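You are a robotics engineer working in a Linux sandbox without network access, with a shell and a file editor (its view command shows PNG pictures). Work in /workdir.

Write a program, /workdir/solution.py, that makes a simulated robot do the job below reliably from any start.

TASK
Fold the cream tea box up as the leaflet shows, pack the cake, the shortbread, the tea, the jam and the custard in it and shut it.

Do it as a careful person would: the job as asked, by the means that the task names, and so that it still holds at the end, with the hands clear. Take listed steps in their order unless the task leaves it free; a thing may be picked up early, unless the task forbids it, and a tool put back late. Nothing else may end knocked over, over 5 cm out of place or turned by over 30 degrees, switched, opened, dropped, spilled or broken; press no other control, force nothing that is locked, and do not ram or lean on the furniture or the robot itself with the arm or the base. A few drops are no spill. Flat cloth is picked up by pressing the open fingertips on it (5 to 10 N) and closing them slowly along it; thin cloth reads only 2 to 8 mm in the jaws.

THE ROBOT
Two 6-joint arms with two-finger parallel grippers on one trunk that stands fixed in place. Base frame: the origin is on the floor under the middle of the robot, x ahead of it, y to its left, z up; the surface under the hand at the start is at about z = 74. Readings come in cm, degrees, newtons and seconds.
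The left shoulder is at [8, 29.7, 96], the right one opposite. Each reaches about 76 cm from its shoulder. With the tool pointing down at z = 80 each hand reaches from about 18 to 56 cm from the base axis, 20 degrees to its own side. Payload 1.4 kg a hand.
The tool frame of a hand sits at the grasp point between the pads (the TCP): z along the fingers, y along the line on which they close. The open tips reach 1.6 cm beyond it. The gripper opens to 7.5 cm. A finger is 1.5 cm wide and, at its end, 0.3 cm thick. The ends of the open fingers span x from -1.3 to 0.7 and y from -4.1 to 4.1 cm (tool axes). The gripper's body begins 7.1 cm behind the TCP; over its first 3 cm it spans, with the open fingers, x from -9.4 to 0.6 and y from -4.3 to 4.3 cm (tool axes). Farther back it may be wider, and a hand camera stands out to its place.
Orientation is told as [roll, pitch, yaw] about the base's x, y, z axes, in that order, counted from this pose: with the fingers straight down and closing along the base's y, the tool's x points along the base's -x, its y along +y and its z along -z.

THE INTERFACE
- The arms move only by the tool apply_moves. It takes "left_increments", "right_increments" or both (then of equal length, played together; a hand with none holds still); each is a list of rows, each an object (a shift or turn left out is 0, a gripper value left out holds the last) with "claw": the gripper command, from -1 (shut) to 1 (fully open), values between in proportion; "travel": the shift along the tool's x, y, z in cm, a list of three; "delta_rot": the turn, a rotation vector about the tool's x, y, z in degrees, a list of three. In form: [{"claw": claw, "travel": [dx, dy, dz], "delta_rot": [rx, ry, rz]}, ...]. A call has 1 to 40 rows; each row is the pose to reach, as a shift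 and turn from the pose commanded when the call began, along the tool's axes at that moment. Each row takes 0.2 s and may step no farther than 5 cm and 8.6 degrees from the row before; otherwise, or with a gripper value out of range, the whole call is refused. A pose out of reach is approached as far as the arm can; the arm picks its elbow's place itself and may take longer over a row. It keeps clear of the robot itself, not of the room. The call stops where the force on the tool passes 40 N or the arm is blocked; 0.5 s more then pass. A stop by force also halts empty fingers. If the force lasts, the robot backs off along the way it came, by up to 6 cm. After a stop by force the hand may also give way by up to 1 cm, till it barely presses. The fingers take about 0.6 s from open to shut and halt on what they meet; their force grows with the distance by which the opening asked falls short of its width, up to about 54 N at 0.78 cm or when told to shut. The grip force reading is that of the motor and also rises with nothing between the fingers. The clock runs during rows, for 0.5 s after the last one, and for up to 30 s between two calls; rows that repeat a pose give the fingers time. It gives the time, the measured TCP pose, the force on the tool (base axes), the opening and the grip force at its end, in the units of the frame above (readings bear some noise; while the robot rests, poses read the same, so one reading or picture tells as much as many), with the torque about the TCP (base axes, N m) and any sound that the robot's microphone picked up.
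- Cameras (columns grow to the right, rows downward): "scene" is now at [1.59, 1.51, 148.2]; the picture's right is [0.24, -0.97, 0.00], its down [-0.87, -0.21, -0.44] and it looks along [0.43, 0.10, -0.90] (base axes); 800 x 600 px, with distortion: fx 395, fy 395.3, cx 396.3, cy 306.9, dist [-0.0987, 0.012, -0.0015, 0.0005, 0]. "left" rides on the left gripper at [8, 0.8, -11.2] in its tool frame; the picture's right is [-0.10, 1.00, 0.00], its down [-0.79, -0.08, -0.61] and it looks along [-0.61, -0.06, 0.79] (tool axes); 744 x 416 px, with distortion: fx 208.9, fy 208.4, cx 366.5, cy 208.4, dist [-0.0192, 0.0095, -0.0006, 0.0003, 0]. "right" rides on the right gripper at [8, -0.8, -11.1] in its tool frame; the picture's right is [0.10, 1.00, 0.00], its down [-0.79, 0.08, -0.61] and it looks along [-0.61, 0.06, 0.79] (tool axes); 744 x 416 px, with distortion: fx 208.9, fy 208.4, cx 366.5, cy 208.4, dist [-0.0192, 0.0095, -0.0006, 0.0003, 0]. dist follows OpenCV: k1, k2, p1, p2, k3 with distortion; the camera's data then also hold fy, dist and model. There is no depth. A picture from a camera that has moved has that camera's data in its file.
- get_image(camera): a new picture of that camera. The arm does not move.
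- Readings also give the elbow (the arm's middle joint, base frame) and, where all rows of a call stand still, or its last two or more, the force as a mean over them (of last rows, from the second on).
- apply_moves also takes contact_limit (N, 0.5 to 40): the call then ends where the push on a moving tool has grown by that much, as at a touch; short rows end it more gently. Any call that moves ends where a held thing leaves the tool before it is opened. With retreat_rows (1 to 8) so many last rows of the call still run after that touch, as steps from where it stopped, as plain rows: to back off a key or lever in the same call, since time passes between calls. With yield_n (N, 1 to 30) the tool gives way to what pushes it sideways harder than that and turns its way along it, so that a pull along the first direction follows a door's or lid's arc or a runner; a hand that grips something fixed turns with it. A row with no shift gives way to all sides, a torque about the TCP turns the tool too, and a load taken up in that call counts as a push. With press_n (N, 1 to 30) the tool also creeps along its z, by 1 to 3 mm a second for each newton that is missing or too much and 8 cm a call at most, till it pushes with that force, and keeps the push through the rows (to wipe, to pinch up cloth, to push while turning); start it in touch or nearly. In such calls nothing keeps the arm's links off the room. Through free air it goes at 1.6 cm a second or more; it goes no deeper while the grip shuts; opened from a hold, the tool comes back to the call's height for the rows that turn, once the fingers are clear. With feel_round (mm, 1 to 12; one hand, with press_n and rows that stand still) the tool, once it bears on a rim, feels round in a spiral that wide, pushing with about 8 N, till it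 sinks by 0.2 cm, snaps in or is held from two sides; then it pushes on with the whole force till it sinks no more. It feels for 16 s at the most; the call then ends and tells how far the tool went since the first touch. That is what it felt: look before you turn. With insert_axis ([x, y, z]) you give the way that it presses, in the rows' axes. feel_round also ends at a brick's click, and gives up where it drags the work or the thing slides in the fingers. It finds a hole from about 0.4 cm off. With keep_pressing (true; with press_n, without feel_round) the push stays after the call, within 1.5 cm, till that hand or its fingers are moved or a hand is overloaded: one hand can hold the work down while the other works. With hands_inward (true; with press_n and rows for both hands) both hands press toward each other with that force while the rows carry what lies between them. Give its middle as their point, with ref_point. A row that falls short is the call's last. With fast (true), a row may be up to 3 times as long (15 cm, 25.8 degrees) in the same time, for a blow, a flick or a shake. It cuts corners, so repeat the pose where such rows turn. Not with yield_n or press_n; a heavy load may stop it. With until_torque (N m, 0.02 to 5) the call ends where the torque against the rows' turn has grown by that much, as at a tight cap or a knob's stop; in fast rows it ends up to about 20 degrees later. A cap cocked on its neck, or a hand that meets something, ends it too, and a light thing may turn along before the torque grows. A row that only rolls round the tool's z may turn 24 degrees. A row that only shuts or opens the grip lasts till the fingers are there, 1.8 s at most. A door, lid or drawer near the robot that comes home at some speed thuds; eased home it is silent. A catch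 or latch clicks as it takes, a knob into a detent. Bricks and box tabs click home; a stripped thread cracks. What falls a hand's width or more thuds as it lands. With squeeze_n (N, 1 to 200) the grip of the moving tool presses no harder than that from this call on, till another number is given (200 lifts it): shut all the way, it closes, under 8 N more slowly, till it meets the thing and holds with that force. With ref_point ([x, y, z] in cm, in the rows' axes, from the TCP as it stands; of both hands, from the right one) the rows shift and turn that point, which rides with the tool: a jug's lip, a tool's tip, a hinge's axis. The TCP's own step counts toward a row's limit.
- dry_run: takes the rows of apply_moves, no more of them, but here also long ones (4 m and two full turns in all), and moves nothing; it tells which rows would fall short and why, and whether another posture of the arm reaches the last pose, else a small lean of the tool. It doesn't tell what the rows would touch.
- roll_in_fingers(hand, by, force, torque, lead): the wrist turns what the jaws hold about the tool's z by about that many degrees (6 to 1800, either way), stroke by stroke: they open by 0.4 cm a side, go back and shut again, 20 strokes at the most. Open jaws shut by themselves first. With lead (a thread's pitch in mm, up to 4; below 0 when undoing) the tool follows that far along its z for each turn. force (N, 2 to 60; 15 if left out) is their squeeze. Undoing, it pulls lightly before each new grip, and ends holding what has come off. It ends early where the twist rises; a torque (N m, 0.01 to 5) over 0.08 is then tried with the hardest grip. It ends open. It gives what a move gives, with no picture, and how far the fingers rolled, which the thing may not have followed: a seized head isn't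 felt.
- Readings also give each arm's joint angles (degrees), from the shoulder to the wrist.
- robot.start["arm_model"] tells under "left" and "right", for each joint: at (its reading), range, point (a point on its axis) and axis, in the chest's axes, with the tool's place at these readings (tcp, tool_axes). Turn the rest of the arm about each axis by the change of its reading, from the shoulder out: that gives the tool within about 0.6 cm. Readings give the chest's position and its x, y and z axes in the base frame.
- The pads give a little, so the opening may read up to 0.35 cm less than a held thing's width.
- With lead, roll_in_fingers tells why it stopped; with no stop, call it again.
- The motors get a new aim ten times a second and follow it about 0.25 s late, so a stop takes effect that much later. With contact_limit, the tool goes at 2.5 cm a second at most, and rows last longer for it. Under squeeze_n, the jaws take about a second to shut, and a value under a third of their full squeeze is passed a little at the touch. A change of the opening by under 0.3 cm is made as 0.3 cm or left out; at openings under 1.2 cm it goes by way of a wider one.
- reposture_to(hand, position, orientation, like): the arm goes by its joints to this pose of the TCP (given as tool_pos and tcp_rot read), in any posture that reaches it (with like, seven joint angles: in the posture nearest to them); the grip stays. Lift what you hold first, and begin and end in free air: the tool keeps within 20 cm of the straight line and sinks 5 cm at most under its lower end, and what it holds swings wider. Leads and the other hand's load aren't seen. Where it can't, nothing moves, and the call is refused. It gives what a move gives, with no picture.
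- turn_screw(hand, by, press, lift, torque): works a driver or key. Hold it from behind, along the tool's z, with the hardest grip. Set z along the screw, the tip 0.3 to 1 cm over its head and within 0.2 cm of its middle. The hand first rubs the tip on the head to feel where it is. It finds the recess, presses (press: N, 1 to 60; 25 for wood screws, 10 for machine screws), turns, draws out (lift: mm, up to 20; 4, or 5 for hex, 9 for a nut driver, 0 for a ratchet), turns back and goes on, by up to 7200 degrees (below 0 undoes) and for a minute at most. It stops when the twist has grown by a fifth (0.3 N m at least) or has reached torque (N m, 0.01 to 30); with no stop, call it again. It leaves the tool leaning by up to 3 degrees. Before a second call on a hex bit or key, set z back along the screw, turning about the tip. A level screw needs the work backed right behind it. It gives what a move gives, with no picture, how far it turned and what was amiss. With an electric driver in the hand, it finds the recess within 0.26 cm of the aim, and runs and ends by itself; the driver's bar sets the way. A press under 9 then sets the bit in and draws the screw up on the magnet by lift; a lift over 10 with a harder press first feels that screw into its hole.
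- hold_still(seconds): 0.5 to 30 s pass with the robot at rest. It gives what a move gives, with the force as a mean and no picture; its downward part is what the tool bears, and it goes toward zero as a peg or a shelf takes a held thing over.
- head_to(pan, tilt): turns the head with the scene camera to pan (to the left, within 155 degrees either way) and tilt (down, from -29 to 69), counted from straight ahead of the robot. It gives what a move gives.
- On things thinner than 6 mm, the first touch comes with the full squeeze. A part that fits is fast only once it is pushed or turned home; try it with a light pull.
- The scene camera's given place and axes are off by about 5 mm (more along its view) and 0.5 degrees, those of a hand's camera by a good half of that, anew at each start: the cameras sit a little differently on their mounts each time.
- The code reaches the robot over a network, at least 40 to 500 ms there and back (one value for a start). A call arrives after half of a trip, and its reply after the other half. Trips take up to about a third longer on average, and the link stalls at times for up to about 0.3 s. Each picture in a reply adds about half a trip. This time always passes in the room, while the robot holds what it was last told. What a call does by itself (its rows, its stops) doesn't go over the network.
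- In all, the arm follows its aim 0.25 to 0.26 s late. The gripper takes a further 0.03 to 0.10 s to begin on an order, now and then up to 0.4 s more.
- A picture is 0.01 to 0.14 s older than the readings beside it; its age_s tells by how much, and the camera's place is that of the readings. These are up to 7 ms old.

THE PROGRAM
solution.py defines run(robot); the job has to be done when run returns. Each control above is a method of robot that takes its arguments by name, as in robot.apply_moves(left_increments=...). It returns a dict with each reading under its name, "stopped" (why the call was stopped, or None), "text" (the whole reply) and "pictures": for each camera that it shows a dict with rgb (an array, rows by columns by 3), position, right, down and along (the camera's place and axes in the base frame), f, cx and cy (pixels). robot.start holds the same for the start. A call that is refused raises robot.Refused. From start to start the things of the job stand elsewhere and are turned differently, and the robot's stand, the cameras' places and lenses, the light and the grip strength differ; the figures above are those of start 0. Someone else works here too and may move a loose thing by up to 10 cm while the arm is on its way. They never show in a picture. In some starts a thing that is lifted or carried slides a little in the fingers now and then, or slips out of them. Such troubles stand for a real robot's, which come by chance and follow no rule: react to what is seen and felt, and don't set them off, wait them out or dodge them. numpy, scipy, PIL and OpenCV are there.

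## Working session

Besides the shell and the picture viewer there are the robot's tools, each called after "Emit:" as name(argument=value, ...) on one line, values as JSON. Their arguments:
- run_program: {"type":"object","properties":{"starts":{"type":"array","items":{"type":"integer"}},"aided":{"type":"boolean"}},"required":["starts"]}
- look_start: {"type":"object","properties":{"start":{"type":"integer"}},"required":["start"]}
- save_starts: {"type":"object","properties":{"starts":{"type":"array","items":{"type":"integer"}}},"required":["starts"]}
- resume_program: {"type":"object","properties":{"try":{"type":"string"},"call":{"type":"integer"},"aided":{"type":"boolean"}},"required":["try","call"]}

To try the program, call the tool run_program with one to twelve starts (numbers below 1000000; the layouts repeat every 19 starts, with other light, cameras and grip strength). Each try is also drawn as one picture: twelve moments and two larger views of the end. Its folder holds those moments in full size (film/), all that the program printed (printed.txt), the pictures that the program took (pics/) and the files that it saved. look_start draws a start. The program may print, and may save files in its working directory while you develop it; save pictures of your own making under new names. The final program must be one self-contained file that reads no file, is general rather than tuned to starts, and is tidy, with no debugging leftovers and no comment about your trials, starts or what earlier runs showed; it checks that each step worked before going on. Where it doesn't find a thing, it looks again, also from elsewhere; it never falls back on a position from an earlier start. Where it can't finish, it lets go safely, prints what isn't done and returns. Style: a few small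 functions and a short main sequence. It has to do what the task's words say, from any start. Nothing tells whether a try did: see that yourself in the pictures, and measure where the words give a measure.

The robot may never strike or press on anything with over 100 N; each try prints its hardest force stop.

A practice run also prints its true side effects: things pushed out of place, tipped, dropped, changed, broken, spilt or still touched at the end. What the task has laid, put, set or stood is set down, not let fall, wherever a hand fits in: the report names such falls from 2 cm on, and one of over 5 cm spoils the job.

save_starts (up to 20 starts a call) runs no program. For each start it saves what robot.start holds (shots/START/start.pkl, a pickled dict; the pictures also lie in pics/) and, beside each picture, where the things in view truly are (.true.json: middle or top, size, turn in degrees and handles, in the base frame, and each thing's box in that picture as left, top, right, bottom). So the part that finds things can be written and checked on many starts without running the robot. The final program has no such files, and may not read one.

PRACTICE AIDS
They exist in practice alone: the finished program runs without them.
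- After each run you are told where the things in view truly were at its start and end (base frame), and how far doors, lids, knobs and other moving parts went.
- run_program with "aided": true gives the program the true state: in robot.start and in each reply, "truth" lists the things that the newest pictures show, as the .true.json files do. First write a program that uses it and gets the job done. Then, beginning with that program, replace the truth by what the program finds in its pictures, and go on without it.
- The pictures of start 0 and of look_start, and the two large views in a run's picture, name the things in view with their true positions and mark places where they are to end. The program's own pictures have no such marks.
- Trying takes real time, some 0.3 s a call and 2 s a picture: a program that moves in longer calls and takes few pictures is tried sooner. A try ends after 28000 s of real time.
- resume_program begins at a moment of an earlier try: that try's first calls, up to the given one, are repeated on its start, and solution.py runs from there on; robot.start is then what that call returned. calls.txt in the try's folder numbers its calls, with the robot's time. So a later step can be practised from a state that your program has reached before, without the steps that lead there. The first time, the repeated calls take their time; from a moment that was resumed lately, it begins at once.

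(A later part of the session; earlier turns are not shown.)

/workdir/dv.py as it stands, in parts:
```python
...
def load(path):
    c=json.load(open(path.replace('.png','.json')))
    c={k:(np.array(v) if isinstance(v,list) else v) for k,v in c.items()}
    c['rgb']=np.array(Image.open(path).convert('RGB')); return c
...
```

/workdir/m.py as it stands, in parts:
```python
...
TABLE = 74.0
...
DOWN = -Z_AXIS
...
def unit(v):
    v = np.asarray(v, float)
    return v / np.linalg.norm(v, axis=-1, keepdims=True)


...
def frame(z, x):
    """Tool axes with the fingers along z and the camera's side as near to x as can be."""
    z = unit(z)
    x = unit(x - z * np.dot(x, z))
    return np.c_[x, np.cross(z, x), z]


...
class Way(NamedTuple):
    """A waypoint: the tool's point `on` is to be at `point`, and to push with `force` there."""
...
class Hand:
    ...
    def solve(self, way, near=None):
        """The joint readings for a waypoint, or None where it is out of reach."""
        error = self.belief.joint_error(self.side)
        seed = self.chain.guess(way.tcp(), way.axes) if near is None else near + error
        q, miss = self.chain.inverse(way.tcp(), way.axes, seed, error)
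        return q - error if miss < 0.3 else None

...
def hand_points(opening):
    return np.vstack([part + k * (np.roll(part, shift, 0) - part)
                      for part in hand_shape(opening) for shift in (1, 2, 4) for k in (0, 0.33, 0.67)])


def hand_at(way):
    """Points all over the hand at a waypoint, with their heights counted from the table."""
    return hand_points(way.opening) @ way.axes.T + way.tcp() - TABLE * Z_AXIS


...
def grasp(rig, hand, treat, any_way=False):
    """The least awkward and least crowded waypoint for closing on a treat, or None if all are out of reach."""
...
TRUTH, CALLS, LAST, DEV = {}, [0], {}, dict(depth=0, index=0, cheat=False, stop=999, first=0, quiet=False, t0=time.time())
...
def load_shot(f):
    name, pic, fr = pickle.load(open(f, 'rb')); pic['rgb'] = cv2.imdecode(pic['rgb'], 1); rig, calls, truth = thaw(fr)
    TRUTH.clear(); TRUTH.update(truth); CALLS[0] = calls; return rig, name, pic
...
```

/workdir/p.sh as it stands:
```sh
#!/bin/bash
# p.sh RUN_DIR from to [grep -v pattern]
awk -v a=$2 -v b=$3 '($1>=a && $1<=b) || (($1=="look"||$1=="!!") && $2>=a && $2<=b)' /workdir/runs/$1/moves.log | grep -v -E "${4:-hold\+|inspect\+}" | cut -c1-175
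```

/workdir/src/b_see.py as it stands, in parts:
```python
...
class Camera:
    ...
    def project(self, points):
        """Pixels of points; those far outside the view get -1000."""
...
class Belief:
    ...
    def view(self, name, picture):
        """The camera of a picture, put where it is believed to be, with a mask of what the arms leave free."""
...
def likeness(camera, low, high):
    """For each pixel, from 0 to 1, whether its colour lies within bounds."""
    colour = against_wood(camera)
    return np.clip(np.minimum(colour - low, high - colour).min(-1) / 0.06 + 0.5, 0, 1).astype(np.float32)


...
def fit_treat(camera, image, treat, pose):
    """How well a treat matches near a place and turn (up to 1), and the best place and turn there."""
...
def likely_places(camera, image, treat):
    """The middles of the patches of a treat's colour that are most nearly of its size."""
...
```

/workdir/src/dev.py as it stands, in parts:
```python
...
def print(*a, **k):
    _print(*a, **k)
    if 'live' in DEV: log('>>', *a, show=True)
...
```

```bash
cd /workdir && cat src/b_see.py
```

```text
# ---------------------------------------------------------------- cameras

class Camera:
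    """A picture with its camera's lens and place."""

    def __init__(self, picture):
        self.rgb = picture['rgb']
        self.smooth = cv2.GaussianBlur(self.rgb.astype(np.float32), (0, 0), 0.6) + 4
        self.lens = np.array([[picture['f'], 0, picture['cx']], [0, picture['fy'], picture['cy']], [0, 0, 1]])
        self.dist = np.array(picture['dist'], float)
        self.eye = np.array(picture['position'], float)
        self.rot = Rotation.from_matrix(np.c_[picture['right'], picture['down'], picture['along']]).as_matrix()

    def project(self, points):
        """Pixels of points; those far outside the view get -1000."""
        local = (points - self.eye) @ self.rot
        x, y = (local[..., k] / np.maximum(local[..., 2], 0.01) for k in (0, 1))
        (k1, k2, p1, p2, _), r2 = self.dist, x * x + y * y
        gain = 1 + k1 * r2 + k2 * r2 * r2
        uv = np.stack([x * gain + 2 * p1 * x * y + p2 * (r2 + 2 * x * x),
                       y * gain + 2 * p2 * x * y + p1 * (r2 + 2 * y * y)], -1)
        uv = uv * np.diag(self.lens)[:2] + self.lens[:2, 2]
        return np.where((r2 < 1.5 * (self.lens[0, 2] ** 2 + self.lens[1, 2] ** 2) / self.lens[0, 0] ** 2)[..., None],
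                        uv, -1000)

    def rays(self, uv):
        flat = cv2.undistortPoints(np.asarray(uv, float).reshape(-1, 1, 2), self.lens, self.dist)[:, 0]
        return unit(np.c_[flat, np.ones(len(flat))]) @ self.rot.T

    def sample(self, image, uv, outside=0):
        uv = uv.astype(np.float32)
        return cv2.remap(image, uv[..., 0], uv[..., 1], cv2.INTER_LINEAR, borderValue=(outside,) * 3)

    def outline(self, corners):
        """The convex hull in the picture of the part of a convex body that is in view."""
        middle = corners.mean(0)
        points = np.vstack([corners + (other - corners) * k for other in (middle, corners[::-1]) for k in (0, .25, .5)])
        uv = self.project(points)
        uv = uv[uv[:, 0] > -999]
        return cv2.convexHull(np.int32(uv)) if len(uv) > 2 else None


def window_mean(values, low, high):
    """Along axis 1, for each index, the mean of the values from low to high after it."""
    sums = np.cumsum(values, 1)
    index = np.arange(values.shape[1])
    last = values.shape[1] - 1
    return (sums[:, np.clip(index + high, 0, last)] - sums[:, np.clip(index + low - 1, 0, last)]) / (high - low + 1)


class Edges:
    """The box's edges as one camera should see them, and where they are found in its picture."""
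    OUTLINE, FOLD, LINE, CUT = range(4)
    WORTH = np.array([1, 0.25, 0.4, 1])

    def __init__(self, camera, placed, panels):
        self.camera = camera
        rots, shifts = placed[:2]
        rot = rots[BLANK.panel]
        points = np.einsum('nij,nj->ni', rot, BLANK.point) + shifts[BLANK.panel]
        tangent, normal = np.einsum('nij,nj->ni', rot, BLANK.tangent), rot[:, :, 2]
        sight, distance = unit(points - camera.eye), np.linalg.norm(points - camera.eye, axis=1)
        across = unit(np.cross(sight, tangent))
        aside = across * (3 * distance / camera.lens[0, 0] + 0.1)[:, None]
        (left, left_far), (right, right_far), (_, far) = (
            BLANK.cast(rots, shifts, camera.eye, unit(points + k * aside - camera.eye)) for k in (-1, 1, 0))
        flip = (right == BLANK.panel) & (left != BLANK.panel) | (left < 0)
        across[flip] *= -1
        inside, outside = np.where(flip, right, left), np.where(flip, left, right)
        bend = np.abs((rots[inside, :, 2] * rots[outside, :, 2]).sum(1))
        facing = -(sight * normal).sum(1)
        cut = (np.einsum('nij,nj->ni', rot, BLANK.cut_face) * sight).sum(1) < -0.35
        self.kind = np.select([BLANK.is_line, outside < 0, cut], [self.LINE, self.OUTLINE, self.CUT], self.FOLD)
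        apart = (bend < 0.85) | (np.maximum(left_far, right_far) > distance + 1.5)
        good = np.choose(self.kind, [inside >= 0, apart, (outside >= 0) & (bend > 0.97) & (facing > 0.3), apart])
        good &= (far > distance - 0.5) & (np.minimum(left_far, right_far) > distance - 2.5)
        face = np.choose(self.kind, [np.sign((across * normal).sum(1)), np.sign(facing), np.sign(facing), 0])
        points = points + normal * face[:, None] * CARD / 2
        uv = camera.project(points)
        along = camera.project(points + 0.01 * tangent) - uv
        good &= (camera.sample(camera.free, uv[None])[0] > 0.99) & (np.linalg.norm(along, axis=1) > 0.01)
        good &= panels[BLANK.panel]
        self.kind, self.panel, self.points, self.uv = self.kind[good], BLANK.panel[good], points[good], uv[good]
        self.along = along[good] * 100
        self.normal = unit(self.along[:, ::-1] * [1, -1])
        slopes = np.stack([((camera.project(self.points + 0.01 * axis) - self.uv) * self.normal).sum(1) * 100
                           for axis in np.eye(3)], 1)
        sign = np.sign((slopes * across[good]).sum(1))[:, None]
        self.normal, self.slopes = self.normal * sign, slopes * sign
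        self.scale = np.linalg.norm(np.cross(self.slopes, normal[good]), axis=1)
        self.apart = (self.uv - self.uv[:, None]) @ [1, 1j] / (self.normal @ [1, 1j])[:, None]

    def scores(self, reach):
        """Offsets across each edge in pixels, and how well the picture shows that edge there."""
        offsets = np.arange(-reach - 7, reach + 7.1, 0.5)
        uv = self.uv[:, None] + offsets[None, :, None] * self.normal[:, None]
        colour = sum(self.camera.sample(self.camera.smooth, uv + k * self.along[:, None], 1)
                     for k in (-0.2, 0, 0.2)) / 3
        free = self.camera.sample(self.camera.free, uv)
        light, tint = colour[..., 2], np.log(colour[..., 0] / colour[..., 2])
        before, after = window_mean(light, -4, -1), window_mean(light, 1, 4)
        step = (before - after) / np.maximum(window_mean(light, -8, 8), 5)
        wood = window_mean(tint, 2, 6) - window_mean(tint, -6, -2)
        outline = step * np.clip(wood / 0.2, 0.15, 1) / 0.25
        valleys = []
        for half in (2, 4):
            core = np.maximum(window_mean(light, -half // 2, half // 2), 5)
            sides = np.stack([window_mean(light, -3 * half, -2 * half), window_mean(light, 2 * half, 3 * half)])
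            valleys.append((0.7 * sides.min(0) + 0.3 * sides.max(0)) / core - 1)
        line = np.where(self.scale[:, None] > 9, valleys[1], valleys[0])
        brown = window_mean(tint, -2, 2) - np.maximum(window_mean(tint, -12, -8), window_mean(tint, 8, 12))
        cut = line * np.clip(brown / 0.1, 0, 1) / 0.15
        score = np.choose(self.kind[:, None], [outline, np.abs(step) / 0.08, line / 0.03, np.maximum(cut, np.abs(step) / 0.2)])
        score[window_mean(free, -6, 6) < 0.99] = 0
        return offsets[14:-14], score[:, 14:-14]

    def search(self, reach):
        """For each edge its offset in pixels and the trust in that. Inner edges keep away from the outline."""
        offsets, score = self.scores(int(reach.max()) + 1)
        peak = (score >= np.roll(score, 1, 1)) & (score >= np.roll(score, -1, 1))
        rival = (np.abs(self.apart.imag) < 0.5 * np.linalg.norm(self.along, axis=1)[:, None]) & (self.kind == self.OUTLINE)
        halfway = 0.5 * self.apart.real * rival * (self.kind != self.OUTLINE)[:, None]
        low, high = (np.minimum(reach, np.where(k * halfway > 0.5, k * halfway, 99).min(1)) for k in (-1, 1))
        peak &= (-low[:, None] <= offsets) & (offsets <= high[:, None])
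        merit = peak * np.minimum(score, 3 + 0.05 * score) * np.exp(-(offsets / reach[:, None]) ** 2)
        rows, best = np.arange(len(score)), np.clip(merit.argmax(1), 1, len(offsets) - 2)
        low, mid, high = (score[rows, best + k] for k in (-1, 0, 1))
        found = offsets[best] + 0.25 * np.clip((high - low) / np.maximum(2 * mid - low - high, 1e-6), -1, 1)
        trust = np.clip(mid - 0.6, 0, 1) * peak[rows, best] * self.WORTH[self.kind]
        return found, trust * ((self.WORTH[self.kind] == 1) | (reach < 12))


# ---------------------------------------------------------------- what is known of the scene

ALL_PANELS = np.ones(len(BLANK.NAMES), bool)
WOOD_COLOUR = (-0.1, -0.18, -1), (0.12, 0.25, 1)
MISS, WOOD = 0.4, 1


class Belief:
    """A Kalman filter over the box's place, its creases, the cameras' mounts and the joints' errors."""
    POSE, ANGLES, HEAD = slice(0, 3), slice(3, 17), slice(17, 23)
    MOUNT = {'left': slice(23, 29), 'right': slice(29, 35)}
    OFFSET = {'left': slice(35, 41), 'right': slice(41, 47)}
    PLAY = {'left': slice(47, 53), 'right': slice(53, 59)}
    PLAY_SPREAD = np.radians([0.15, 0.15, 0.2, 0.4, 0.4, 0.4])

    def __init__(self, start):
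        self.chains = {side: Chain(start, side) for side in ('left', 'right')}
        self.x = np.zeros(59)
        spread = np.r_[20, 20, 1, [0.003] * 14, 0.5, 0.5, 0.8, [0.009] * 3, [0.3, 0.3, 0.5, .005, .005, .005] * 2,
                       np.radians([1.2, 1.2, 1.5, 2.5, 2.5, 2] * 2), self.PLAY_SPREAD, self.PLAY_SPREAD]
        self.cov = np.diag(spread ** 2)
        self.readings, self.joints, self.loose = start, {}, np.ones(14)
        self.note(start)

    def note(self, reply):
        """Takes in new readings. What was known of a joint's play fades as that joint turns."""
        self.readings = reply
        for side in self.chains:
            q = np.radians(reply[side + '_joint angles'])[Chain.JOINTS]
            keep = np.exp(-np.linalg.norm(q - self.joints.get(side, q)) / 0.6)
            part, self.joints[side] = self.PLAY[side], q
            self.x[part] *= keep
            self.cov[part] *= keep
            self.cov[:, part] *= keep
            self.cov[part, part] += np.diag(self.PLAY_SPREAD ** 2 * (1 - keep ** 2))

    def loosen(self, index, spread):
        index = np.arange(len(self.x))[index]
        self.cov[index, index] += np.square(spread)

    def relocate(self, pose):
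        self.x[self.POSE], self.cov[self.POSE], self.cov[:, self.POSE] = pose, 0, 0
        self.loosen(self.POSE, [1.2, 1.2, 0.04])

    def joint_error(self, side):
        return self.x[self.OFFSET[side]] + self.x[self.PLAY[side]]

    def arm(self, side):
        return self.chains[side].forward(self.joints[side] + self.joint_error(side))

    def placed(self):
        return BLANK.place(self.x[self.POSE], self.x[self.ANGLES])

    def box(self):
        """The box frame's origin and axes."""
        return np.array([self.x[0], self.x[1], TABLE]), turn(Z_AXIS * self.x[2])

    def angle(self, name):
        return np.degrees(self.x[2 + BLANK.NAMES.index(name)])

    def expect(self, name, degrees, spread):
        k = 2 + BLANK.NAMES.index(name)
        self.x[k], self.cov[k], self.cov[:, k] = np.radians(degrees), 0, 0
        self.cov[k, k] = np.radians(spread) ** 2

    def lock(self, names):
        """Takes in that some creases are held at a right angle for good."""
        for name in names:
            self.expect(name, 90, 0.3)
            self.loose[BLANK.NAMES.index(name) - 1] = 0

    def view(self, name, picture):
        """The camera of a picture, put where it is believed to be, with a mask of what the arms leave free."""
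        camera = Camera(picture)
        camera.name, camera.told = name, (camera.eye, camera.rot)
        if name != 'scene':
            tcp, tool = np.array(self.readings[name + '_tool_pos']), tool_axes(self.readings[name + '_tcp_rot'])
            camera.told = tool.T @ (camera.eye - tcp), tool.T @ camera.rot
        self.seat(camera)
        covered = np.zeros(camera.rgb.shape[:2], np.uint8)
        for side in self.chains:
            tcp, tool, joints, _ = self.arm(side)
            parts = [part @ tool.T + tcp for part in hand_shape(self.readings[side + '_opening'])]
            if side == name:
                parts.pop()
            else:
                ball = 4.6 * unit(block(*[(-1, 1)] * 3))
                ball = np.vstack([ball, 4.6 * np.eye(3), -4.6 * np.eye(3)]) * 1.2
                parts += [np.vstack([joints[a] + ball, joints[b] + ball]) for a, b in ((1, 2), (2, 3), (3, 4), (4, 5))]
            for hull in map(camera.outline, parts):
                if hull is not None:
                    cv2.fillConvexPoly(covered, hull, 1)
        camera.free = 1 - cv2.dilate(covered, np.ones((5, 5), np.uint8)).astype(np.float32)
        return camera

    def seat(self, camera):
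        eye, rot = camera.told
        mount = self.x[self.HEAD if camera.name == 'scene' else self.MOUNT[camera.name]]
        camera.eye, camera.rot = eye + rot @ mount[:3], rot @ turn(mount[3:])
        if camera.name != 'scene':
            tcp, tool = self.arm(camera.name)[:2]
            camera.eye, camera.rot = tcp + tool @ camera.eye, tool @ camera.rot

    def camera_jacobian(self, camera, points, slopes):
        """How fixed points' places in the picture (along the slopes) change with the state."""
        jac = np.zeros((len(points), len(self.x)))
        mount = self.HEAD if camera.name == 'scene' else self.MOUNT[camera.name]
        jac[:, mount] = -np.c_[slopes @ camera.rot, np.cross(points - camera.eye, slopes) @ camera.rot]
        if camera.name != 'scene':
            _, _, joints, axes = self.arm(camera.name)
            about = -(np.cross(points[:, None] - joints, slopes[:, None]) * axes).sum(2)
            jac[:, self.OFFSET[camera.name]] = jac[:, self.PLAY[camera.name]] = about
        return jac

    def edge_jacobian(self, edges, placed):
        jac = self.camera_jacobian(edges.camera, edges.points, edges.slopes)
        about = (np.cross(edges.points[:, None] - placed[2], edges.slopes[:, None]) * placed[3]).sum(2)
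        jac[:, :2], jac[:, 2:17] = edges.slopes[:, :2], about * BLANK.moved_by[edges.panel]
        return jac

    def fit(self, cameras, panels=ALL_PANELS):
        """Fits the state to pictures of some panels. Returns the share of their outline that was found."""
        prior, information, cov = self.x.copy(), np.linalg.inv(self.cov), self.cov
        for shrink in (1, 0.8, 0.5, 0.3, 0.15, 0.07, 0):
            placed, rows = self.placed(), []
            for camera in cameras:
                self.seat(camera)
                edges = Edges(camera, placed, panels)
                if len(edges.kind):
                    jac = self.edge_jacobian(edges, placed)
                    reach = 3 + shrink * np.minimum(2.5 * np.sqrt(((jac @ self.cov) * jac).sum(1)), 40)
                    rows.append((jac, reach, *edges.search(reach), edges.kind))
            if not rows:
                return 0
            jac, reach, found, trust, kind = (np.concatenate(part) for part in zip(*rows))
            step = np.zeros(len(prior))
            for width in (2, 1, 0.5, 0.3, 0.2, 0.2):
                weight = trust / (1 + ((found - jac @ step) / (width * reach + 0.3)) ** 2) ** 2 / 1.2 ** 2
                cov = np.linalg.inv(information + jac.T @ (jac * weight[:, None]))
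                step = cov @ (jac.T @ (weight * found) - information @ (self.x - prior))
            self.x += step
        self.cov = (cov + cov.T) / 2
        for camera in cameras:
            self.seat(camera)
        hit = (trust > 0.3) & (np.abs(found - jac @ step) < 1.5)
        return hit[kind == Edges.OUTLINE].mean() if (kind == Edges.OUTLINE).any() else 0

    def agreement(self, camera, wood):
        """How far a picture bears out the box's edges, less the card that is expected on rays which meet bare wood."""
        placed = self.placed()
        edges, covered = Edges(camera, placed, ALL_PANELS), BLANK.cast(*placed[:2], camera.eye, wood)[0] >= 0
        if not len(edges.kind):
            return 0
        scale = np.linalg.norm(edges.slopes, axis=1)
        reach, apart = 1.5 + 0.3 * scale, edges.apart
        crowd = ((np.abs(apart.real) < reach[:, None]) * np.maximum(1 - np.abs(apart.imag) / scale[:, None], 0)).sum(1)
        found, trust = edges.search(reach)
        return ((trust * np.exp(-(found / reach) ** 2) - MISS * Edges.WORTH[edges.kind]) / crowd).sum() - WOOD * covered.sum()

    def bare_wood(self, camera):
        """Rays, about 1 cm apart, on which a picture shows the table round the box."""
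        points = self.box()[0] + block(np.arange(-22., 28), np.arange(-40., 26), [0])
        uv, rays = camera.project(points)[None], unit(points - camera.eye)
        tint = np.log(camera.smooth[..., 0] / camera.smooth[..., 2])
        tint, free = (camera.sample(cv2.erode(image, np.ones((5, 5))), uv)[0] for image in (tint, camera.free))
        card = (free > 0.99) & (BLANK.cast(*self.placed()[:2], camera.eye, rays)[0] >= 0)
        return rays[(free > 0.99) & (tint > (np.percentile(tint[card], 35) + 0.45 if card.any() else np.inf))]

    def scan(self, cameras, names, guesses):
        """Fits the state to pictures, given only that some creases' angles are near one of many guesses."""
        if not names:
            return self.fit(cameras)
        creases = [BLANK.NAMES.index(name) for name in names]
        moved, cov = BLANK.moved_by[:, creases].any(1), self.cov.copy()
        self.fit(cameras, ~moved)
        self.cov, merits, views = cov, [], [(camera, self.bare_wood(camera)) for camera in cameras]
        for guess in guesses:
            self.x[np.add(creases, 2)] = np.radians(guess)
            merits.append(sum(self.agreement(*view) for view in views))
        self.merits = merits
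        for name, degrees in zip(names, np.atleast_1d(guesses[np.argmax(merits)])):
            self.expect(name, degrees, 3)
        return self.fit(cameras)

    def bears_out(self, cameras, names, guesses):
        """Fits the state to pictures, the head's first, seeking the box anew if it fits badly. False if that fails too."""
        before = self.x.copy(), self.cov.copy()
        fits = [(0.35, *before)]
        for anew in (False, True):
            self.x, self.cov = (part.copy() for part in before)
            if anew:
                self.seat(cameras[0])
                self.relocate(find_blank(cameras[0], self.x[self.ANGLES])[0])
            fits.append((self.scan(cameras, names, guesses) - 0.05 * anew, self.x, self.cov))
            if fits[-1][0] > 0.75:
                break
        self.share, self.x, self.cov = max(fits, key=lambda fit: fit[0])
        return self.share > 0.35

    def measure(self, jac, miss, noise, doubt=np.inf):
        """Takes in a measurement that is off its forecast by `miss`, unless that is over `doubt` standard deviations."""
        trust = np.linalg.inv(jac @ self.cov @ jac.T + noise ** 2 * np.eye(len(miss)))
        if miss @ trust @ miss < doubt ** 2:
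            gain = self.cov @ jac.T @ trust
            self.x += gain @ miss
            self.cov = self.cov - gain @ jac @ self.cov

    def fit_fingertips(self, cameras):
        """Fits a hand camera's mount to where it sees its own open fingertips: what is dark in all its pictures."""
        camera, lightest = cameras[-1], np.max([camera.smooth[..., 1] for camera in cameras], 0)
        tcp, tool = self.arm(camera.name)[:2]
        for sign in (1, -1):
            self.seat(camera)
            point = tcp + tool @ (FINGERTIP_MARK * [1, sign, 1])
            uv = camera.project(point)
            seen = fingertip_pixel(lightest, uv)
            if seen is None:
                continue
            slopes = np.stack([camera.project(point + 0.01 * axis) - uv for axis in np.eye(3)], 1) * 100
            jac = self.camera_jacobian(camera, np.array([point, point]), slopes)
            jac[:, self.OFFSET[camera.name]] = jac[:, self.PLAY[camera.name]] = 0
            self.measure(jac, seen - uv, 0.5, 4)

    def fit_touch(self, side, height):
        """Takes in that the shut fingertips are at a height. Returns how far off that they were believed to be."""
        tcp, tool, joints, axes = self.arm(side)
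        tip, jac = tcp + tool @ TIP, np.zeros((1, len(self.x)))
        jac[0, self.OFFSET[side]] = jac[0, self.PLAY[side]] = np.cross(axes, tip - joints)[:, 2]
        self.measure(jac, np.array([height - tip[2]]), 0.12)
        return abs(height - tip[2])


FINGERTIP_MARK = np.array([0.45, 3.93, 1.35])


def fingertip_pixel(image, near):
    """The middle of the last 20 square pixels of a dark fingertip, if it stands against an even, light ground."""
    u, v = np.round(near).astype(int)
    patch = image[v - 18:v + 19, u - 20:u + 21]
    dark, ground = np.percentile(patch, 3), np.median(patch[:20])
    if np.percentile(patch[:6], 5) < max(2 * dark, 0.8 * ground):
        return None
    cover = np.clip(((ground - patch) / (ground - dark) - 0.3) / 0.4, 0, 1)
    blobs = cv2.connectedComponents((cover > 0).astype(np.uint8))[1]
    cover *= blobs == blobs[-1, patch[-1].argmin()]
    area = cover.sum(1)
    cover *= np.clip((20 - np.cumsum(area) + area) / np.maximum(area, 1e-6), 0, 1)[:, None]
    rows, columns = np.mgrid[v - 18:v + 19, u - 20:u + 21]
    return np.array([(cover * columns).sum(), (cover * rows).sum()]) / cover.sum()


def table_grid(cell, height):
    """Points over the table: rows run along the base's x from 0, columns along its y from -70."""
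    x, y = np.mgrid[0:90:cell, -70:70:cell]
    return np.stack([x, y, np.full(x.shape, TABLE + height)], -1)


def table_map(camera, image, cell, height=CARD):
    """A picture redrawn from above."""
    return camera.sample(image, camera.project(table_grid(cell, height)))


def find_blank(camera, angles):
    """The place and turn of the blank, folded to some angles, and how well it matches there (up to 1)."""
    cell = 0.5
    colour, free = table_map(camera, camera.smooth, cell) + 1, table_map(camera, camera.free, cell)
    tint, light = np.log(colour[..., 0] / colour[..., 2]), np.log(colour[..., 2])
    brown = np.percentile(tint[free > 0.5], 88)
    dark = np.median(light[(tint > brown - 0.15) & (free > 0.5)])
    wood, card = tint > brown - 0.3, (tint < brown - 0.4) & (light > dark + 0.6)
    evidence = np.pad((card * 1.0 - wood) * free, 72).astype(np.float32)
    offsets, best = np.arange(-72, 73) * cell, (0, None)
    rays = unit(block(offsets + 37, offsets - 10, [TABLE + CARD]) - camera.eye)
    for degrees in range(-180, 180, 4):
        placed = BLANK.place((37, -10, np.radians(degrees)), angles)
        shape = (BLANK.cast(*placed[:2], camera.eye, rays)[0] >= 0).astype(np.uint8).reshape(145, 145)
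        rim, core = (op(shape, np.ones((7, 7), np.uint8)) for op in (cv2.dilate, cv2.erode))
        pattern = (2.0 * shape - rim - 0.8 * core).astype(np.float32)
        match = cv2.matchTemplate(evidence, pattern, cv2.TM_CCORR) / np.abs(pattern).sum()
        row, column = np.unravel_index(match.argmax(), match.shape)
        if match.max() > best[0]:
            best = match.max(), np.array([row * cell, column * cell - 70, np.radians(degrees)])
    return best[::-1]


# ---------------------------------------------------------------- the treats

class Treat(NamedTuple):
    """A treat's size, the squeeze it bears, its place in the box, and the bounds of its colour `against_wood`."""
    name: str
    size: tuple
    squeeze: float
    berth: tuple
    low: tuple
    high: tuple
    lid_only: bool = False

    def is_round(self):
        return self.size[0] == self.size[1]

    def rim(self):
        """Points round the footprint and their outward normals, as complex numbers."""
        if self.is_round():
            normals = np.exp(2j * np.pi * np.arange(28) / 28)
            return normals * self.size[0] / 2, normals
        normals, shares = np.repeat([1, 1j, -1, -1j], 7), np.tile(np.linspace(-0.8, 0.8, 7), 4)
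        square = normals * (1 + 1j * shares) / 2
        return square.real * self.size[0] + 1j * square.imag * self.size[1], normals


TREATS = [Treat('cake', (7.0, 4.0, 2.4), 3.5, (3.7, -3.3), (0.05, -0.22, -2), (2, 2, 0.6)),
          Treat('shortbread', (6.6, 3.6, 2.0), 6, (-4.0, -3.3), (-0.45, 0.2, -0.7), (0.03, 4, 3)),
          Treat('tea', (4.2, 5.0, 1.8), 6, (-5.4, 2.5), (-4, -0.6, -1.5), (-0.58, 2, 3)),
          Treat('jam', (3.8, 3.8, 2.0), 6, (-0.65, 2.7), (-0.06, -4, -3), (3, -0.33, 1)),
          Treat('custard', (4.6, 4.6, 2.4), 6, (4.35, 2.5), (-0.55, -0.8, 0.4), (-0.1, -0.15, 3), True)]


def against_wood(camera):
    """Each pixel's log(red / green), log(green / blue) and log(green), less those of the table's wood."""
    red, green, blue = np.moveaxis(np.log(camera.smooth), -1, 0)
    colour, tint = np.stack([red - green, green - blue, green], -1), red - blue
    brown = np.percentile(tint[camera.free > 0.5], 88)
    return colour - np.median(colour[(np.abs(tint - brown) < 0.15) & (camera.free > 0.5)], 0)


def likeness(camera, low, high):
    """For each pixel, from 0 to 1, whether its colour lies within bounds."""
    colour = against_wood(camera)
    return np.clip(np.minimum(colour - low, high - colour).min(-1) / 0.06 + 0.5, 0, 1).astype(np.float32)


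def outline_match(camera, image, treat, poses, width):
    """For each pose, how much more of a treat's colour lies just inside its outline than just outside."""
    points, normals = (part * np.exp(1j * poses[:, 2:]) for part in treat.rim())
    points = points + poses[:, :1] + 1j * poses[:, 1:2]
    far_side = ((points - complex(*camera.eye[:2])) / normals).real > 0
    height = TABLE + treat.size[2] * (far_side | treat.lid_only)
    inside, outside = (camera.project(np.stack([p.real, p.imag, height], -1))
                       for p in (points - width * normals, points + width * normals))
    seen = camera.sample(camera.free, inside) * camera.sample(camera.free, outside)
    return ((camera.sample(image, inside) - camera.sample(image, outside)) * seen).mean(1)


def fit_treat(camera, image, treat, pose):
    """How well a treat matches near a place and turn (up to 1), and the best place and turn there."""
    steps = np.linspace(-1, 1, 11)
    for reach, swing in ((2.4, 0.7), (0.6, 0.2), (0.2, 0.06)):
        poses = pose + block(steps * reach, steps * reach, [0] if treat.is_round() else steps * swing)
        pose = poses[sum(outline_match(camera, image, treat, poses, width) for width in (0.15, 0.5, 0.8)).argmax()]
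    return max(outline_match(camera, image, treat, pose[None], width)[0] for width in (0.4, 0.7, 1.1)), pose


def likely_places(camera, image, treat):
    """The middles of the patches of a treat's colour that are most nearly of its size."""
    cell, radii = 0.5, np.abs(treat.rim()[0])
    plan, places = table_map(camera, image * camera.free, cell, treat.size[2]), table_grid(cell, 0)[..., :2]
    distance = np.hypot(*np.mgrid[-12:13, -12:13]) * cell
    disc, ring = distance < radii.min(), np.abs(distance - radii.max() - 1) < 0.6
    blobs = cv2.filter2D(plan, -1, disc / disc.sum() - ring / ring.sum()) - (np.abs(places[..., 0] - 42) > 28)
    for _ in range(4):
        place = places[np.unravel_index(blobs.argmax(), blobs.shape)]
        blobs[np.linalg.norm(places - place, axis=-1) < 4] = -9
        yield place


def find_treat(camera, treat, near=None):
    """A treat's place and turn, anywhere or near a place, or None if the picture doesn't show it clearly."""
    lettering = int(np.clip(0.3 * camera.lens[0, 0] / (camera.eye[2] - TABLE), 1, 3)) * 2 + 1
    image = cv2.morphologyEx(likeness(camera, treat.low, treat.high), cv2.MORPH_CLOSE, np.ones((lettering,) * 2))
    fits = [fit_treat(camera, image, treat, np.r_[place[:2], yaw])
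            for place in (likely_places(camera, image, treat) if near is None else [near])
            for yaw in (0, np.pi / 2)[treat.is_round():]]
    match, pose = max(fits, key=lambda fit: fit[0])
    return pose if match > (0.88 if treat.lid_only and near is None else 0.55) else None
```

```bash
cd /workdir && python3 -c "
import json,numpy as np
for n in range(19):
    d=json.load(open(f'truth/{n}.json'))
    far=[(k,d[k],round(float(np.hypot(d[k][0]-8,d[k][1]-29.7)),1),round(float(np.hypot(d[k][0]-8,d[k][1]+29.7)),1)) for k in ('cake','shortbread','tea','jam','custard') if np.hypot(d[k][0]-8,d[k][1]-29.7)>52]
    print(n,d['box'],far)
"; cat runs/079_start43/steps.log | head -40; cat build.py; cat src/dev.py
```

```text
0 [34.6, -9.9, 27.0] []
1 [33.1, -22.9, -3.0] [('cake', [52.2, -2.5, -24.0], 54.7, 51.9)]
2 [42.8, -23.3, -8.0] [('tea', [55.1, 5.8, 168.0], 52.8, 59.0)]
3 [38.4, -22.6, 19.0] [('custard', [58.4, -11.4, -180.0], 65.0, 53.6)]
4 [32.5, -9.1, -33.0] []
5 [45.4, -21.0, -48.0] [('custard', [70.2, 7.3, 175.0], 66.1, 72.4)]
6 [41.8, -16.9, -5.0] [('cake', [59.2, 16.5, -120.0], 52.9, 69.0)]
7 [48.2, -12.0, -4.0] [('shortbread', [61.7, 10.5, 109.0], 57.0, 67.1)]
8 [34.8, -15.5, 5.0] [('cake', [54.5, 5.1, 113.0], 52.6, 58.1)]
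9 [39.3, -10.7, -3.0] []
10 [44.5, -21.6, 7.0] [('shortbread', [62.6, 8.1, 43.0], 58.7, 66.4)]
11 [40.7, -27.3, -16.0] [('shortbread', [56.6, 3.1, 117.0], 55.4, 58.6)]
12 [35.7, -11.5, 6.0] [('custard', [57.2, 1.7, -178.0], 56.6, 58.4)]
13 [41.0, -4.9, 31.0] [('shortbread', [64.5, 20.8, 15.0], 57.2, 75.8)]
14 [31.5, -12.4, -5.0] []
15 [36.2, -4.6, -17.0] [('jam', [59.9, 24.1, -89.0], 52.2, 74.8)]
16 [28.1, -14.9, -6.0] []
17 [45.8, -20.6, -22.0] []
18 [45.8, -19.4, 6.0] []
#1 find_box c0 t0
#5 clear_the_way c23 t41
#5 set the tea aside c25 t46
>> Stopped while trying to set the tea aside: the tea is not where it was seen
#5 set the shortbread aside c33 t59
#5 set the jam aside c55 t89
#5 set the cake aside c77 t118
#5 set the custard aside c98 t147
>> Stopped while trying to set the custard aside: the fingers are empty
>> Gave up: could not find the custard. Not done: get ready, fold tray, crease lid, pack, shut
end 124 t199 real 202 cpu 21 [45.4 -21. -48.] err [0. -1.2 -0.9]
"""build.py [key=value ...] [RUN:START:MARK ...] [EXP]: writes solution.py (and m.py); 'final' writes the clean one"""
import sys,glob,base64,zlib,pickle,os
core=''.join(open(f).read() for f in sorted(glob.glob('src/[a-z]_*.py')))
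dev=open('src/dev.py').read()
open('m.py','w').write(core+dev+open('src/dbg.py').read())
if sys.argv[1:]==['final']: open('solution.py','w').write(core)
elif len(sys.argv)>1:
    out=core+dev;saved={}
    for a in sys.argv[1:]:
        if '=' in a: k,v=a.split('=');out+=f"DEV[{k!r}] = {v}\n"
        elif ':' in a:
            r,s,i=map(int,a.split(':'));d=f'runs/{r:03d}_start{s}';data=open(f'{d}/mark_{i:02d}.pkl','rb').read();p,call,_=pickle.loads(data)
            saved[p[3]['belief'][3]['readings']['clock']]=i,base64.b64encode(zlib.compress(data));print('resume',d[5:],'call',call)
        else: out+=open(f'ex/{a}.py').read()
    open('solution.py','w').write(out+(f"SAVED={saved!r}\n" if saved else ''))


# ---- development helpers
import pickle, base64, zlib, time, sys
np.set_printoptions(suppress=True, precision=1, linewidth=250)
TRUTH, CALLS, LAST, DEV = {}, [0], {}, dict(depth=0, index=0, cheat=False, stop=999, first=0, quiet=False, t0=time.time())
def log(*a, show=False):
    text = re.sub(r'\[ ', '[', re.sub(r' +', ' ', ' '.join(map(str, a)))).replace(' ]', ']')
    if not DEV['quiet']: open('moves.log', 'a').write(text + '\n')
    if show: open('steps.log', 'a').write(text + '\n')
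_print, DEV_LINE = print, sys._getframe().f_lineno - 12
def print(*a, **k):
    _print(*a, **k)
    if 'live' in DEV: log('>>', *a, show=True)
class Spy:
    def __init__(s, robot, calls=0):
        s.r, s.start = robot, robot.start; CALLS[0] = calls; s.eat(robot.start)
    def eat(s, r):
        for t in r.get('truth', []) or []: TRUTH[t['name'].replace('cream tea box ', '')] = {**t, 'call': CALLS[0]}
    def __getattr__(s, name):
        f = getattr(s.r, name)
        if not callable(f) or name == 'Refused': return f
        def g(**kw):
            r = f(**kw); CALLS[0] += 1; s.eat(r)
            if name not in ('get_image', 'dry_run'):
                ex = [l for l in r['text'].split('\n') if l and not l.startswith(('left_', 'right_', 'chest', 'head', 'clock', 'left joints allow', 'right joints allow', 'stops so far'))]
                if ex: log('   !!', CALLS[0], where(), *[e.replace('; the commanded pose is now the measured one', '').replace(', approached as far as the arm can', '').replace(' (the readings are from after the stop)', '') for e in ex], show=True)
            return r
        return g
def where():
    f = sys._getframe()
    while f and (f.f_code.co_filename != where.__code__.co_filename or f.f_lineno >= DEV_LINE or f.f_code.co_name in ('play', 'move', 'trace', 'settle', 'reach', 'go', 'rise', 'wait', 'note', 'press', '<lambda>', 'resync')): f = f.f_back
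    return f'{f.f_code.co_name}+{f.f_lineno - f.f_code.co_firstlineno}' if f else '?'
TN = {'front': 'front wall', 'top': 'wall top', 'inner': 'inner wall', 'back': 'back wall', 'flap': 'lid flap', 'left wing': 'left lid wing', 'right wing': 'right lid wing'}
def tget(name): return TRUTH.get(TN.get(name, name)) or TRUTH.get(name)
def tang(name): return None if tget(name) is None else tget(name)['now']
def tpose():
    b = TRUTH['cream tea box']; return np.array([*b['centre'][:2], np.radians(b['yaw'] % 360 - 180)])
ab = lambda k: ''.join(w[0] for w in k.split()).upper() if ' ' in k else k
def changes():
    if 'cream tea box' not in TRUTH: return []
    box = TRUTH['cream tea box']; out = []
    if np.abs((tpose() - LAST.get('pose', 0)) * [1, 1, 10]).max() > .15: out += [str(tpose() * [1, 1, 57.3])]; LAST['pose'] = tpose()
    if box['tilt'] or box['centre'][2] > 74.35: out += [f"TILT {box['tilt']} z {box['centre'][2]}"]
    for n in BLANK.NAMES[1:]:
        if tang(n) is not None and abs(tang(n) - LAST.get(n, 0)) > (.4 if n in FRONT and (tang('inner') or 0) > 80 else 1.5): out += [f'{ab(n)}:{tang(n):.0f}']; LAST[n] = tang(n)
    for t in TREATS:
        if t.name in TRUTH:
            c = np.array(TRUTH[t.name]['centre'])
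            if np.abs(c - LAST.get(t.name, 0)).max() > .3: out += [t.name[:3], c, f"tilt{TRUTH[t.name]['tilt']}" if TRUTH[t.name]['tilt'] else '']; LAST[t.name] = c
    return out
def compare(rig, names=()):
    b = rig.belief
    if 'cream tea box' not in TRUTH: return [b.x[:3] * [1, 1, 57.3]] + [f'{ab(n)}:{b.angle(n):.0f}' for n in names]
    stale = lambda n: '?' if tget(n)['call'] < CALLS[0] - 1 else ''
    return [tpose() * [1, 1, 57.3], 'err', (b.x[:3] - tpose()) * [1, 1, 57.3]] + [f'{ab(n)}:{tang(n):.0f}{stale(n)}/{b.angle(n):.0f}' for n in BLANK.NAMES[1:] if tang(n) is not None and (n in names or abs(tang(n) - b.angle(n)) > 7)]
def tips(rig, hand, tag=''):
    o, B = rig.belief.box(); w = float(hand.reading('opening')); a = hand.aimed()
    log(CALLS[0], tag, hand.side[0], 'aim', (a.point - o) @ B, 'tips', *[(hand.where([0, k * w / 2, 1.6]) - o) @ B for k in ((1, -1) if w > .5 else (0,))], 'F', (hand.reading('wrist_force') @ B).round(), 'w', w, hand.reading('gripper_force'), '|', *changes())
def frozen(rig):
    rig.belief.readings = {k: v for k, v in rig.belief.readings.items() if k not in ('pictures', 'text', 'truth')}
    robot, rig.robot = rig.robot, None
    def plain(o):
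        if isinstance(o, (Rig, Hand, Belief, Chain)): return ('obj', type(o).__name__, id(o), {k: plain(v) for k, v in o.__dict__.items()})
        if isinstance(o, Treat): return ('treat', o.name)
        if isinstance(o, dict): return {plain(k): plain(v) for k, v in o.items()}
        if isinstance(o, tuple) and hasattr(o, '_fields'): return ('nt', type(o).__name__, [plain(v) for v in o])
        if isinstance(o, tuple): return tuple(map(plain, o))
        return o
    d = pickle.dumps((plain(rig), CALLS[0], TRUTH)); rig.robot = robot; return d
def thaw(data):
    seen = {}
    def rich(o):
        tag = o[0] if isinstance(o, tuple) and o and isinstance(o[0], str) else ''
        if tag == 'obj':
            if o[2] not in seen:
                seen[o[2]] = x = object.__new__(globals()[o[1]]); x.__dict__.update({k: rich(v) for k, v in o[3].items()})
            return seen[o[2]]
        if tag == 'treat': return next(t for t in TREATS if t.name == o[1])
        if tag == 'nt': return globals()[o[1]](*[rich(v) for v in o[2]])
        if isinstance(o, dict): return {rich(k): rich(v) for k, v in o.items()}
        if isinstance(o, tuple): return tuple(map(rich, o))
        return o
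    p, calls, truth = pickle.loads(data); return rich(p), calls, truth
def begin(robot):
    DEV.update(live=1, depth=0, index=0, first=0)
    if 'SAVED' not in globals() or robot.start['clock'] < .1: return _Rig(Spy(robot))
    DEV['first'], data = SAVED[min(SAVED, key=lambda c: abs(c - robot.start['clock']))]
    rig, calls, truth = thaw(zlib.decompress(base64.b64decode(data))); TRUTH.update(truth); rig.robot = Spy(robot, calls)
    return rig
_Rig, _picture, _move, _look, _run = Rig, Rig.picture, Rig.move, look, run
def picture(rig, name):
    pic = rig.listen(rig.robot.get_image(camera=name))['pictures'][name]
    open(f'shot_{CALLS[0]:04d}_{name}.pkl', 'wb').write(pickle.dumps((name, {**pic, 'rgb': cv2.imencode('.png', pic['rgb'])[1]}, frozen(rig))))
    return rig.belief.view(name, pic)
def move(rig, hand, *a, **k):
    try: _move(rig, hand, *a, **k)
    finally: tips(rig, hand, where())
Rig.picture, Rig.move = picture, move
def load_shot(f):
    name, pic, fr = pickle.load(open(f, 'rb')); pic['rgb'] = cv2.imdecode(pic['rgb'], 1); rig, calls, truth = thaw(fr)
    TRUTH.clear(); TRUTH.update(truth); CALLS[0] = calls; return rig, name, pic
def look(rig, hand, names=(), guesses=()):
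    before = frozen(rig); first = CALLS[0]; _look(rig, hand, names, guesses); b = rig.belief
    pickle.dump((first, CALLS[0], hand.side, names, list(guesses), before), open(f'look_{CALLS[0]:04d}.pkl', 'wb'))
    log('  look', CALLS[0], f'{b.share:.2f}', *compare(rig, names), show=True)
    if DEV['cheat']:
        for n in BLANK.NAMES[1:]:
            if tang(n) is not None and tget(n)['call'] >= CALLS[0] - 1 and abs(tang(n) - b.angle(n)) > 5: b.expect(n, tang(n), 2)
class Enough(Exception): pass
def stage(f):
    def g(rig, *a, **k):
        if DEV['depth'] == 0:
            DEV['index'] += 1; i = DEV['index']
            if i < DEV['first']: return None
            open(f'mark_{i:02d}.pkl', 'wb').write(frozen(rig))
            if i >= DEV['stop']: raise Enough
        if DEV['depth'] == 0 and f.__name__ not in ('park', 'calibrate', 'feel', 'look', 'inspect') or f.__name__ == 'persist':
            log(f"#{DEV['index']}", a[0] if a and isinstance(a[0], str) else 'pack ' + a[0].name if f.__name__ == 'pack_treat' else f.__name__, f"c{CALLS[0]} t{rig.belief.readings['clock']:.0f}", show=True)
        DEV['depth'] += 1
        try: return f(rig, *a, **k)
        finally: DEV['depth'] -= 1
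    return g
for _n in ('find_box', 'calibrate', 'park', 'clear_the_way', 'slide_box', 'feel', 'look', 'persist', 'lift_front_edge', 'pack_treat', 'inspect'): globals()[_n] = stage(globals()[_n])
def run(robot):
    global Rig
    rig = begin(robot)
    class Given(_Rig):
        def __new__(cls, robot):
            global Rig
            Rig = _Rig; return rig
    Rig = Given
    try: _run(robot)
    except Enough: pass
    log('end', CALLS[0], f"t{rig.belief.readings['clock']:.0f} real {time.time() - DEV['t0']:.0f} cpu {time.process_time():.0f}", *compare(rig), show=True)
```

```bash
cd /workdir && ./p.sh 079_start43 96 124 | cut -c1-220; ls runs/079_start43 | grep shot | tail -12
```

```text
96 put+25 l aim [-51.4 34.5 5.4] tips [-53.5 35.8 5.4] [-49.1 33.8 5.4] F [-0. 0. -2.] w 4.8 0.0 |
100 close_look+4 l aim [-4.5 37. 4.9] tips [-6.6 40.3 4.8] [-2.5 34.1 4.8] F [-9. -5. 2.] w 7.46 0.1 |
103 pick+7 l aim [-6. 36.8 4.6] tips [-8. 40.1 4.7] [-3.8 33.9 4.7] F [-0. -0. -3.] w 7.46 0.1 |
104 pick+8 l aim [-6. 36.8 2.6] tips [-7.8 40.1 4.4] [-3.6 33.9 4.4] F [1. 1. 2.] w 7.46 0.1 |
105 pick+8 l aim [-6. 36.8 1.1] tips [-8. 40.1 1.5] [-3.8 33.9 1.5] F [0. 0. 2.] w 7.46 0.0 |
106 pick+12 l aim [-6. 36.8 1.1] tips [-5.7 37. 1.5] F [2. 0. 2.] w 0.0 20.7 | cus [71.9 6.9 75.2] 
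107 let_go+7 l aim [-6.9 36.4 12.] tips [-7.2 37.2 11.1] [-6.3 35.9 11.1] F [-1. 1. -3.] w 1.54 0.0 |
108 let_go+7 r aim [4.4 -35.1 24.2] tips [1.5 -32.6 24.2] [7.1 -37.7 24.3] F [1. -0. -0.] w 7.5 0.0 |
123 let_go+7 l aim [-16.3 13.6 18.] tips [-16.7 17.6 18.2] [-15.3 10.2 18.3] F [-5. -1. -1.] w 7.48 0.1 |
124 let_go+7 r aim [4.4 -35.1 24.2] tips [1.5 -32.7 24.2] [7.1 -37.7 24.3] F [0. 0. 1.] w 7.5 0.0 |
shot_0059_left.pkl
shot_0077_scene.pkl
shot_0083_left.pkl
shot_0098_scene.pkl
shot_0101_left.pkl
shot_0110_scene.pkl
shot_0112_left.pkl
shot_0114_left.pkl
shot_0116_left.pkl
shot_0118_left.pkl
shot_0120_left.pkl
shot_0122_left.pkl
```

```bash
cd /workdir && cat > t31.py <<'E'
import sys; from m import *
d=sys.argv[1]; ims=[]
for f in sys.argv[2:]:
    rig,name,pic=load_shot(f'runs/{d}/shot_{f}.pkl'); cam=rig.belief.view(name,pic); t=TREATS[4]
    im=pic['rgb'].copy()
    tr=np.array(TRUTH['custard']['centre'])
    lettering = int(np.clip(0.3 * cam.lens[0, 0] / (cam.eye[2] - TABLE), 1, 3)) * 2 + 1
    image = cv2.morphologyEx(likeness(cam, t.low, t.high), cv2.MORPH_CLOSE, np.ones((lettering,) * 2))
    print(f,tr,rig.treats.get(t),fit_treat(cam,image,t,np.r_[tr[:2],0]),[p for p in likely_places(cam,image,t)], cam.eye)
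    u,v=cam.project(tr).astype(int); h=60 if name=='scene' else 120
    im=np.pad(im,((h,h),(h,h),(0,0)))[v:v+2*h,u:u+2*h]
    ims.append(cv2.resize(im,(480,480),interpolation=cv2.INTER_CUBIC))
cv2.imwrite('v/a.png',np.hstack(ims)[...,::-1])
E
OMP_NUM_THREADS=1 python3 t31.py 079_start43 0098_scene 0101_left 0110_scene
```

```text
0098_scene [70.2  7.3 75.2] [70.36  5.5   1.57] (np.float32(1.0), array([70.36,  5.54,  0.  ])) [array([70. ,  5.5]), array([21.5, 32. ]), array([28. , 48.5]), array([26.5, 44. ])] [  2.81   0.26 147.85]
0101_left [70.2  7.3 75.2] [70.36  5.5   1.57] (np.float32(0.9786558), array([69.24,  6.5 ,  0.  ])) [array([69. ,  6.5]), array([68., -4.]), array([ 67.5, -14.5]), array([60. , -5.5])] [55.98 10.52 80.63]
0110_scene [71.9  6.9 75.2] [69.24  6.5   1.57] (np.float32(1.0), array([72.06,  5.1 ,  0.  ])) [array([21.5, 32. ]), array([28. , 48.5]), array([26.5, 44. ]), array([40.5, 62.5])] [  2.81   0.26 147.85]
```

View /workdir/v/a.png

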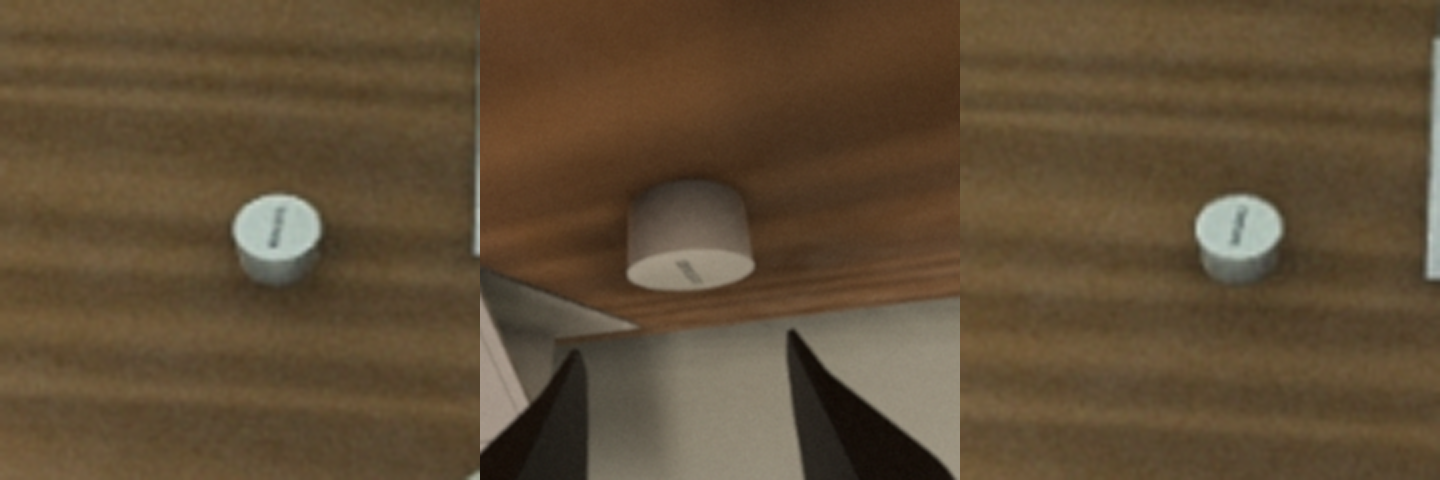

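```bash
cd /workdir && cat > t32.py <<'E'
from m import *
rig,name,pic=load_shot('runs/079_start43/shot_0098_scene.pkl'); h=rig.left
out=unit(np.array([62.2,-22.4,0]))
for p in range(0,72,6):
    axes=frame(DOWN+np.tan(np.radians(p))*out,-out)
    r=max(r for r in np.arange(40,80,.25) if h.solve(Way(np.r_[h.chain.points[0,:2],75.1]+r*out,axes)) is not None)
    w=Way(np.r_[50,0,74.45+.75*np.radians(p)],axes,7.5); pts=hand_at(w)
    print(p,r,pts[hand_points(7.5)[:,2]<0,2].min().round(2))
t=TREATS[4]
for d in (0,1,2,3,4):
    rig.treats[t]=np.r_[(np.array([70.2,6.1,0])+d*out)[:2],0]; w=grasp(rig,h,t); print(d,w and np.degrees(np.arccos(-w.axes[2,2])))
print(h.chain.points[0])
E
OMP_NUM_THREADS=1 python3 t32.py; cat t19.py
```

```text
0 49.25 2.59
6 51.75 2.6
12 54.5 2.58
18 57.25 2.54
24 60.0 2.48
30 62.5 2.4
36 65.25 2.3
42 67.75 2.19
48 69.75 1.81
54 71.75 0.24
60 73.75 -1.32
66 75.0 -2.86
0 50.99999999999999
1 None
2 None
3 None
4 None
[ 6.   30.   91.91]
from m import *
import json,m
rig=thaw(open('runs/076_start12/mark_05.pkl','rb').read())[0]
for n in range(19):
    d=json.load(open(f'truth/{n}.json')); rig.treats={t:np.array([*d[t.name][:2],np.radians(d[t.name][2]+90*(t.name=='tea'))]) for t in TREATS}
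    o=[]
    for t in TREATS:
        p=rig.treats[t];t0=time.time();w=grasp(rig,rig.left,t)
        if w is None: o.append(f'{t.name[:3]} NUDGE {time.time()-t0:.1f}s'); continue
        lean=np.degrees(np.arccos(-w.axes[2,2]));c=crowding(rig,w,t)
        if lean>1 or c>0 or w.opening<OPEN: o.append(f'{t.name[:3]} l{lean:.0f} c{c:.1f} o{w.opening:.1f} {time.time()-t0:.1f}s')
    print(n,' | '.join(o))
```

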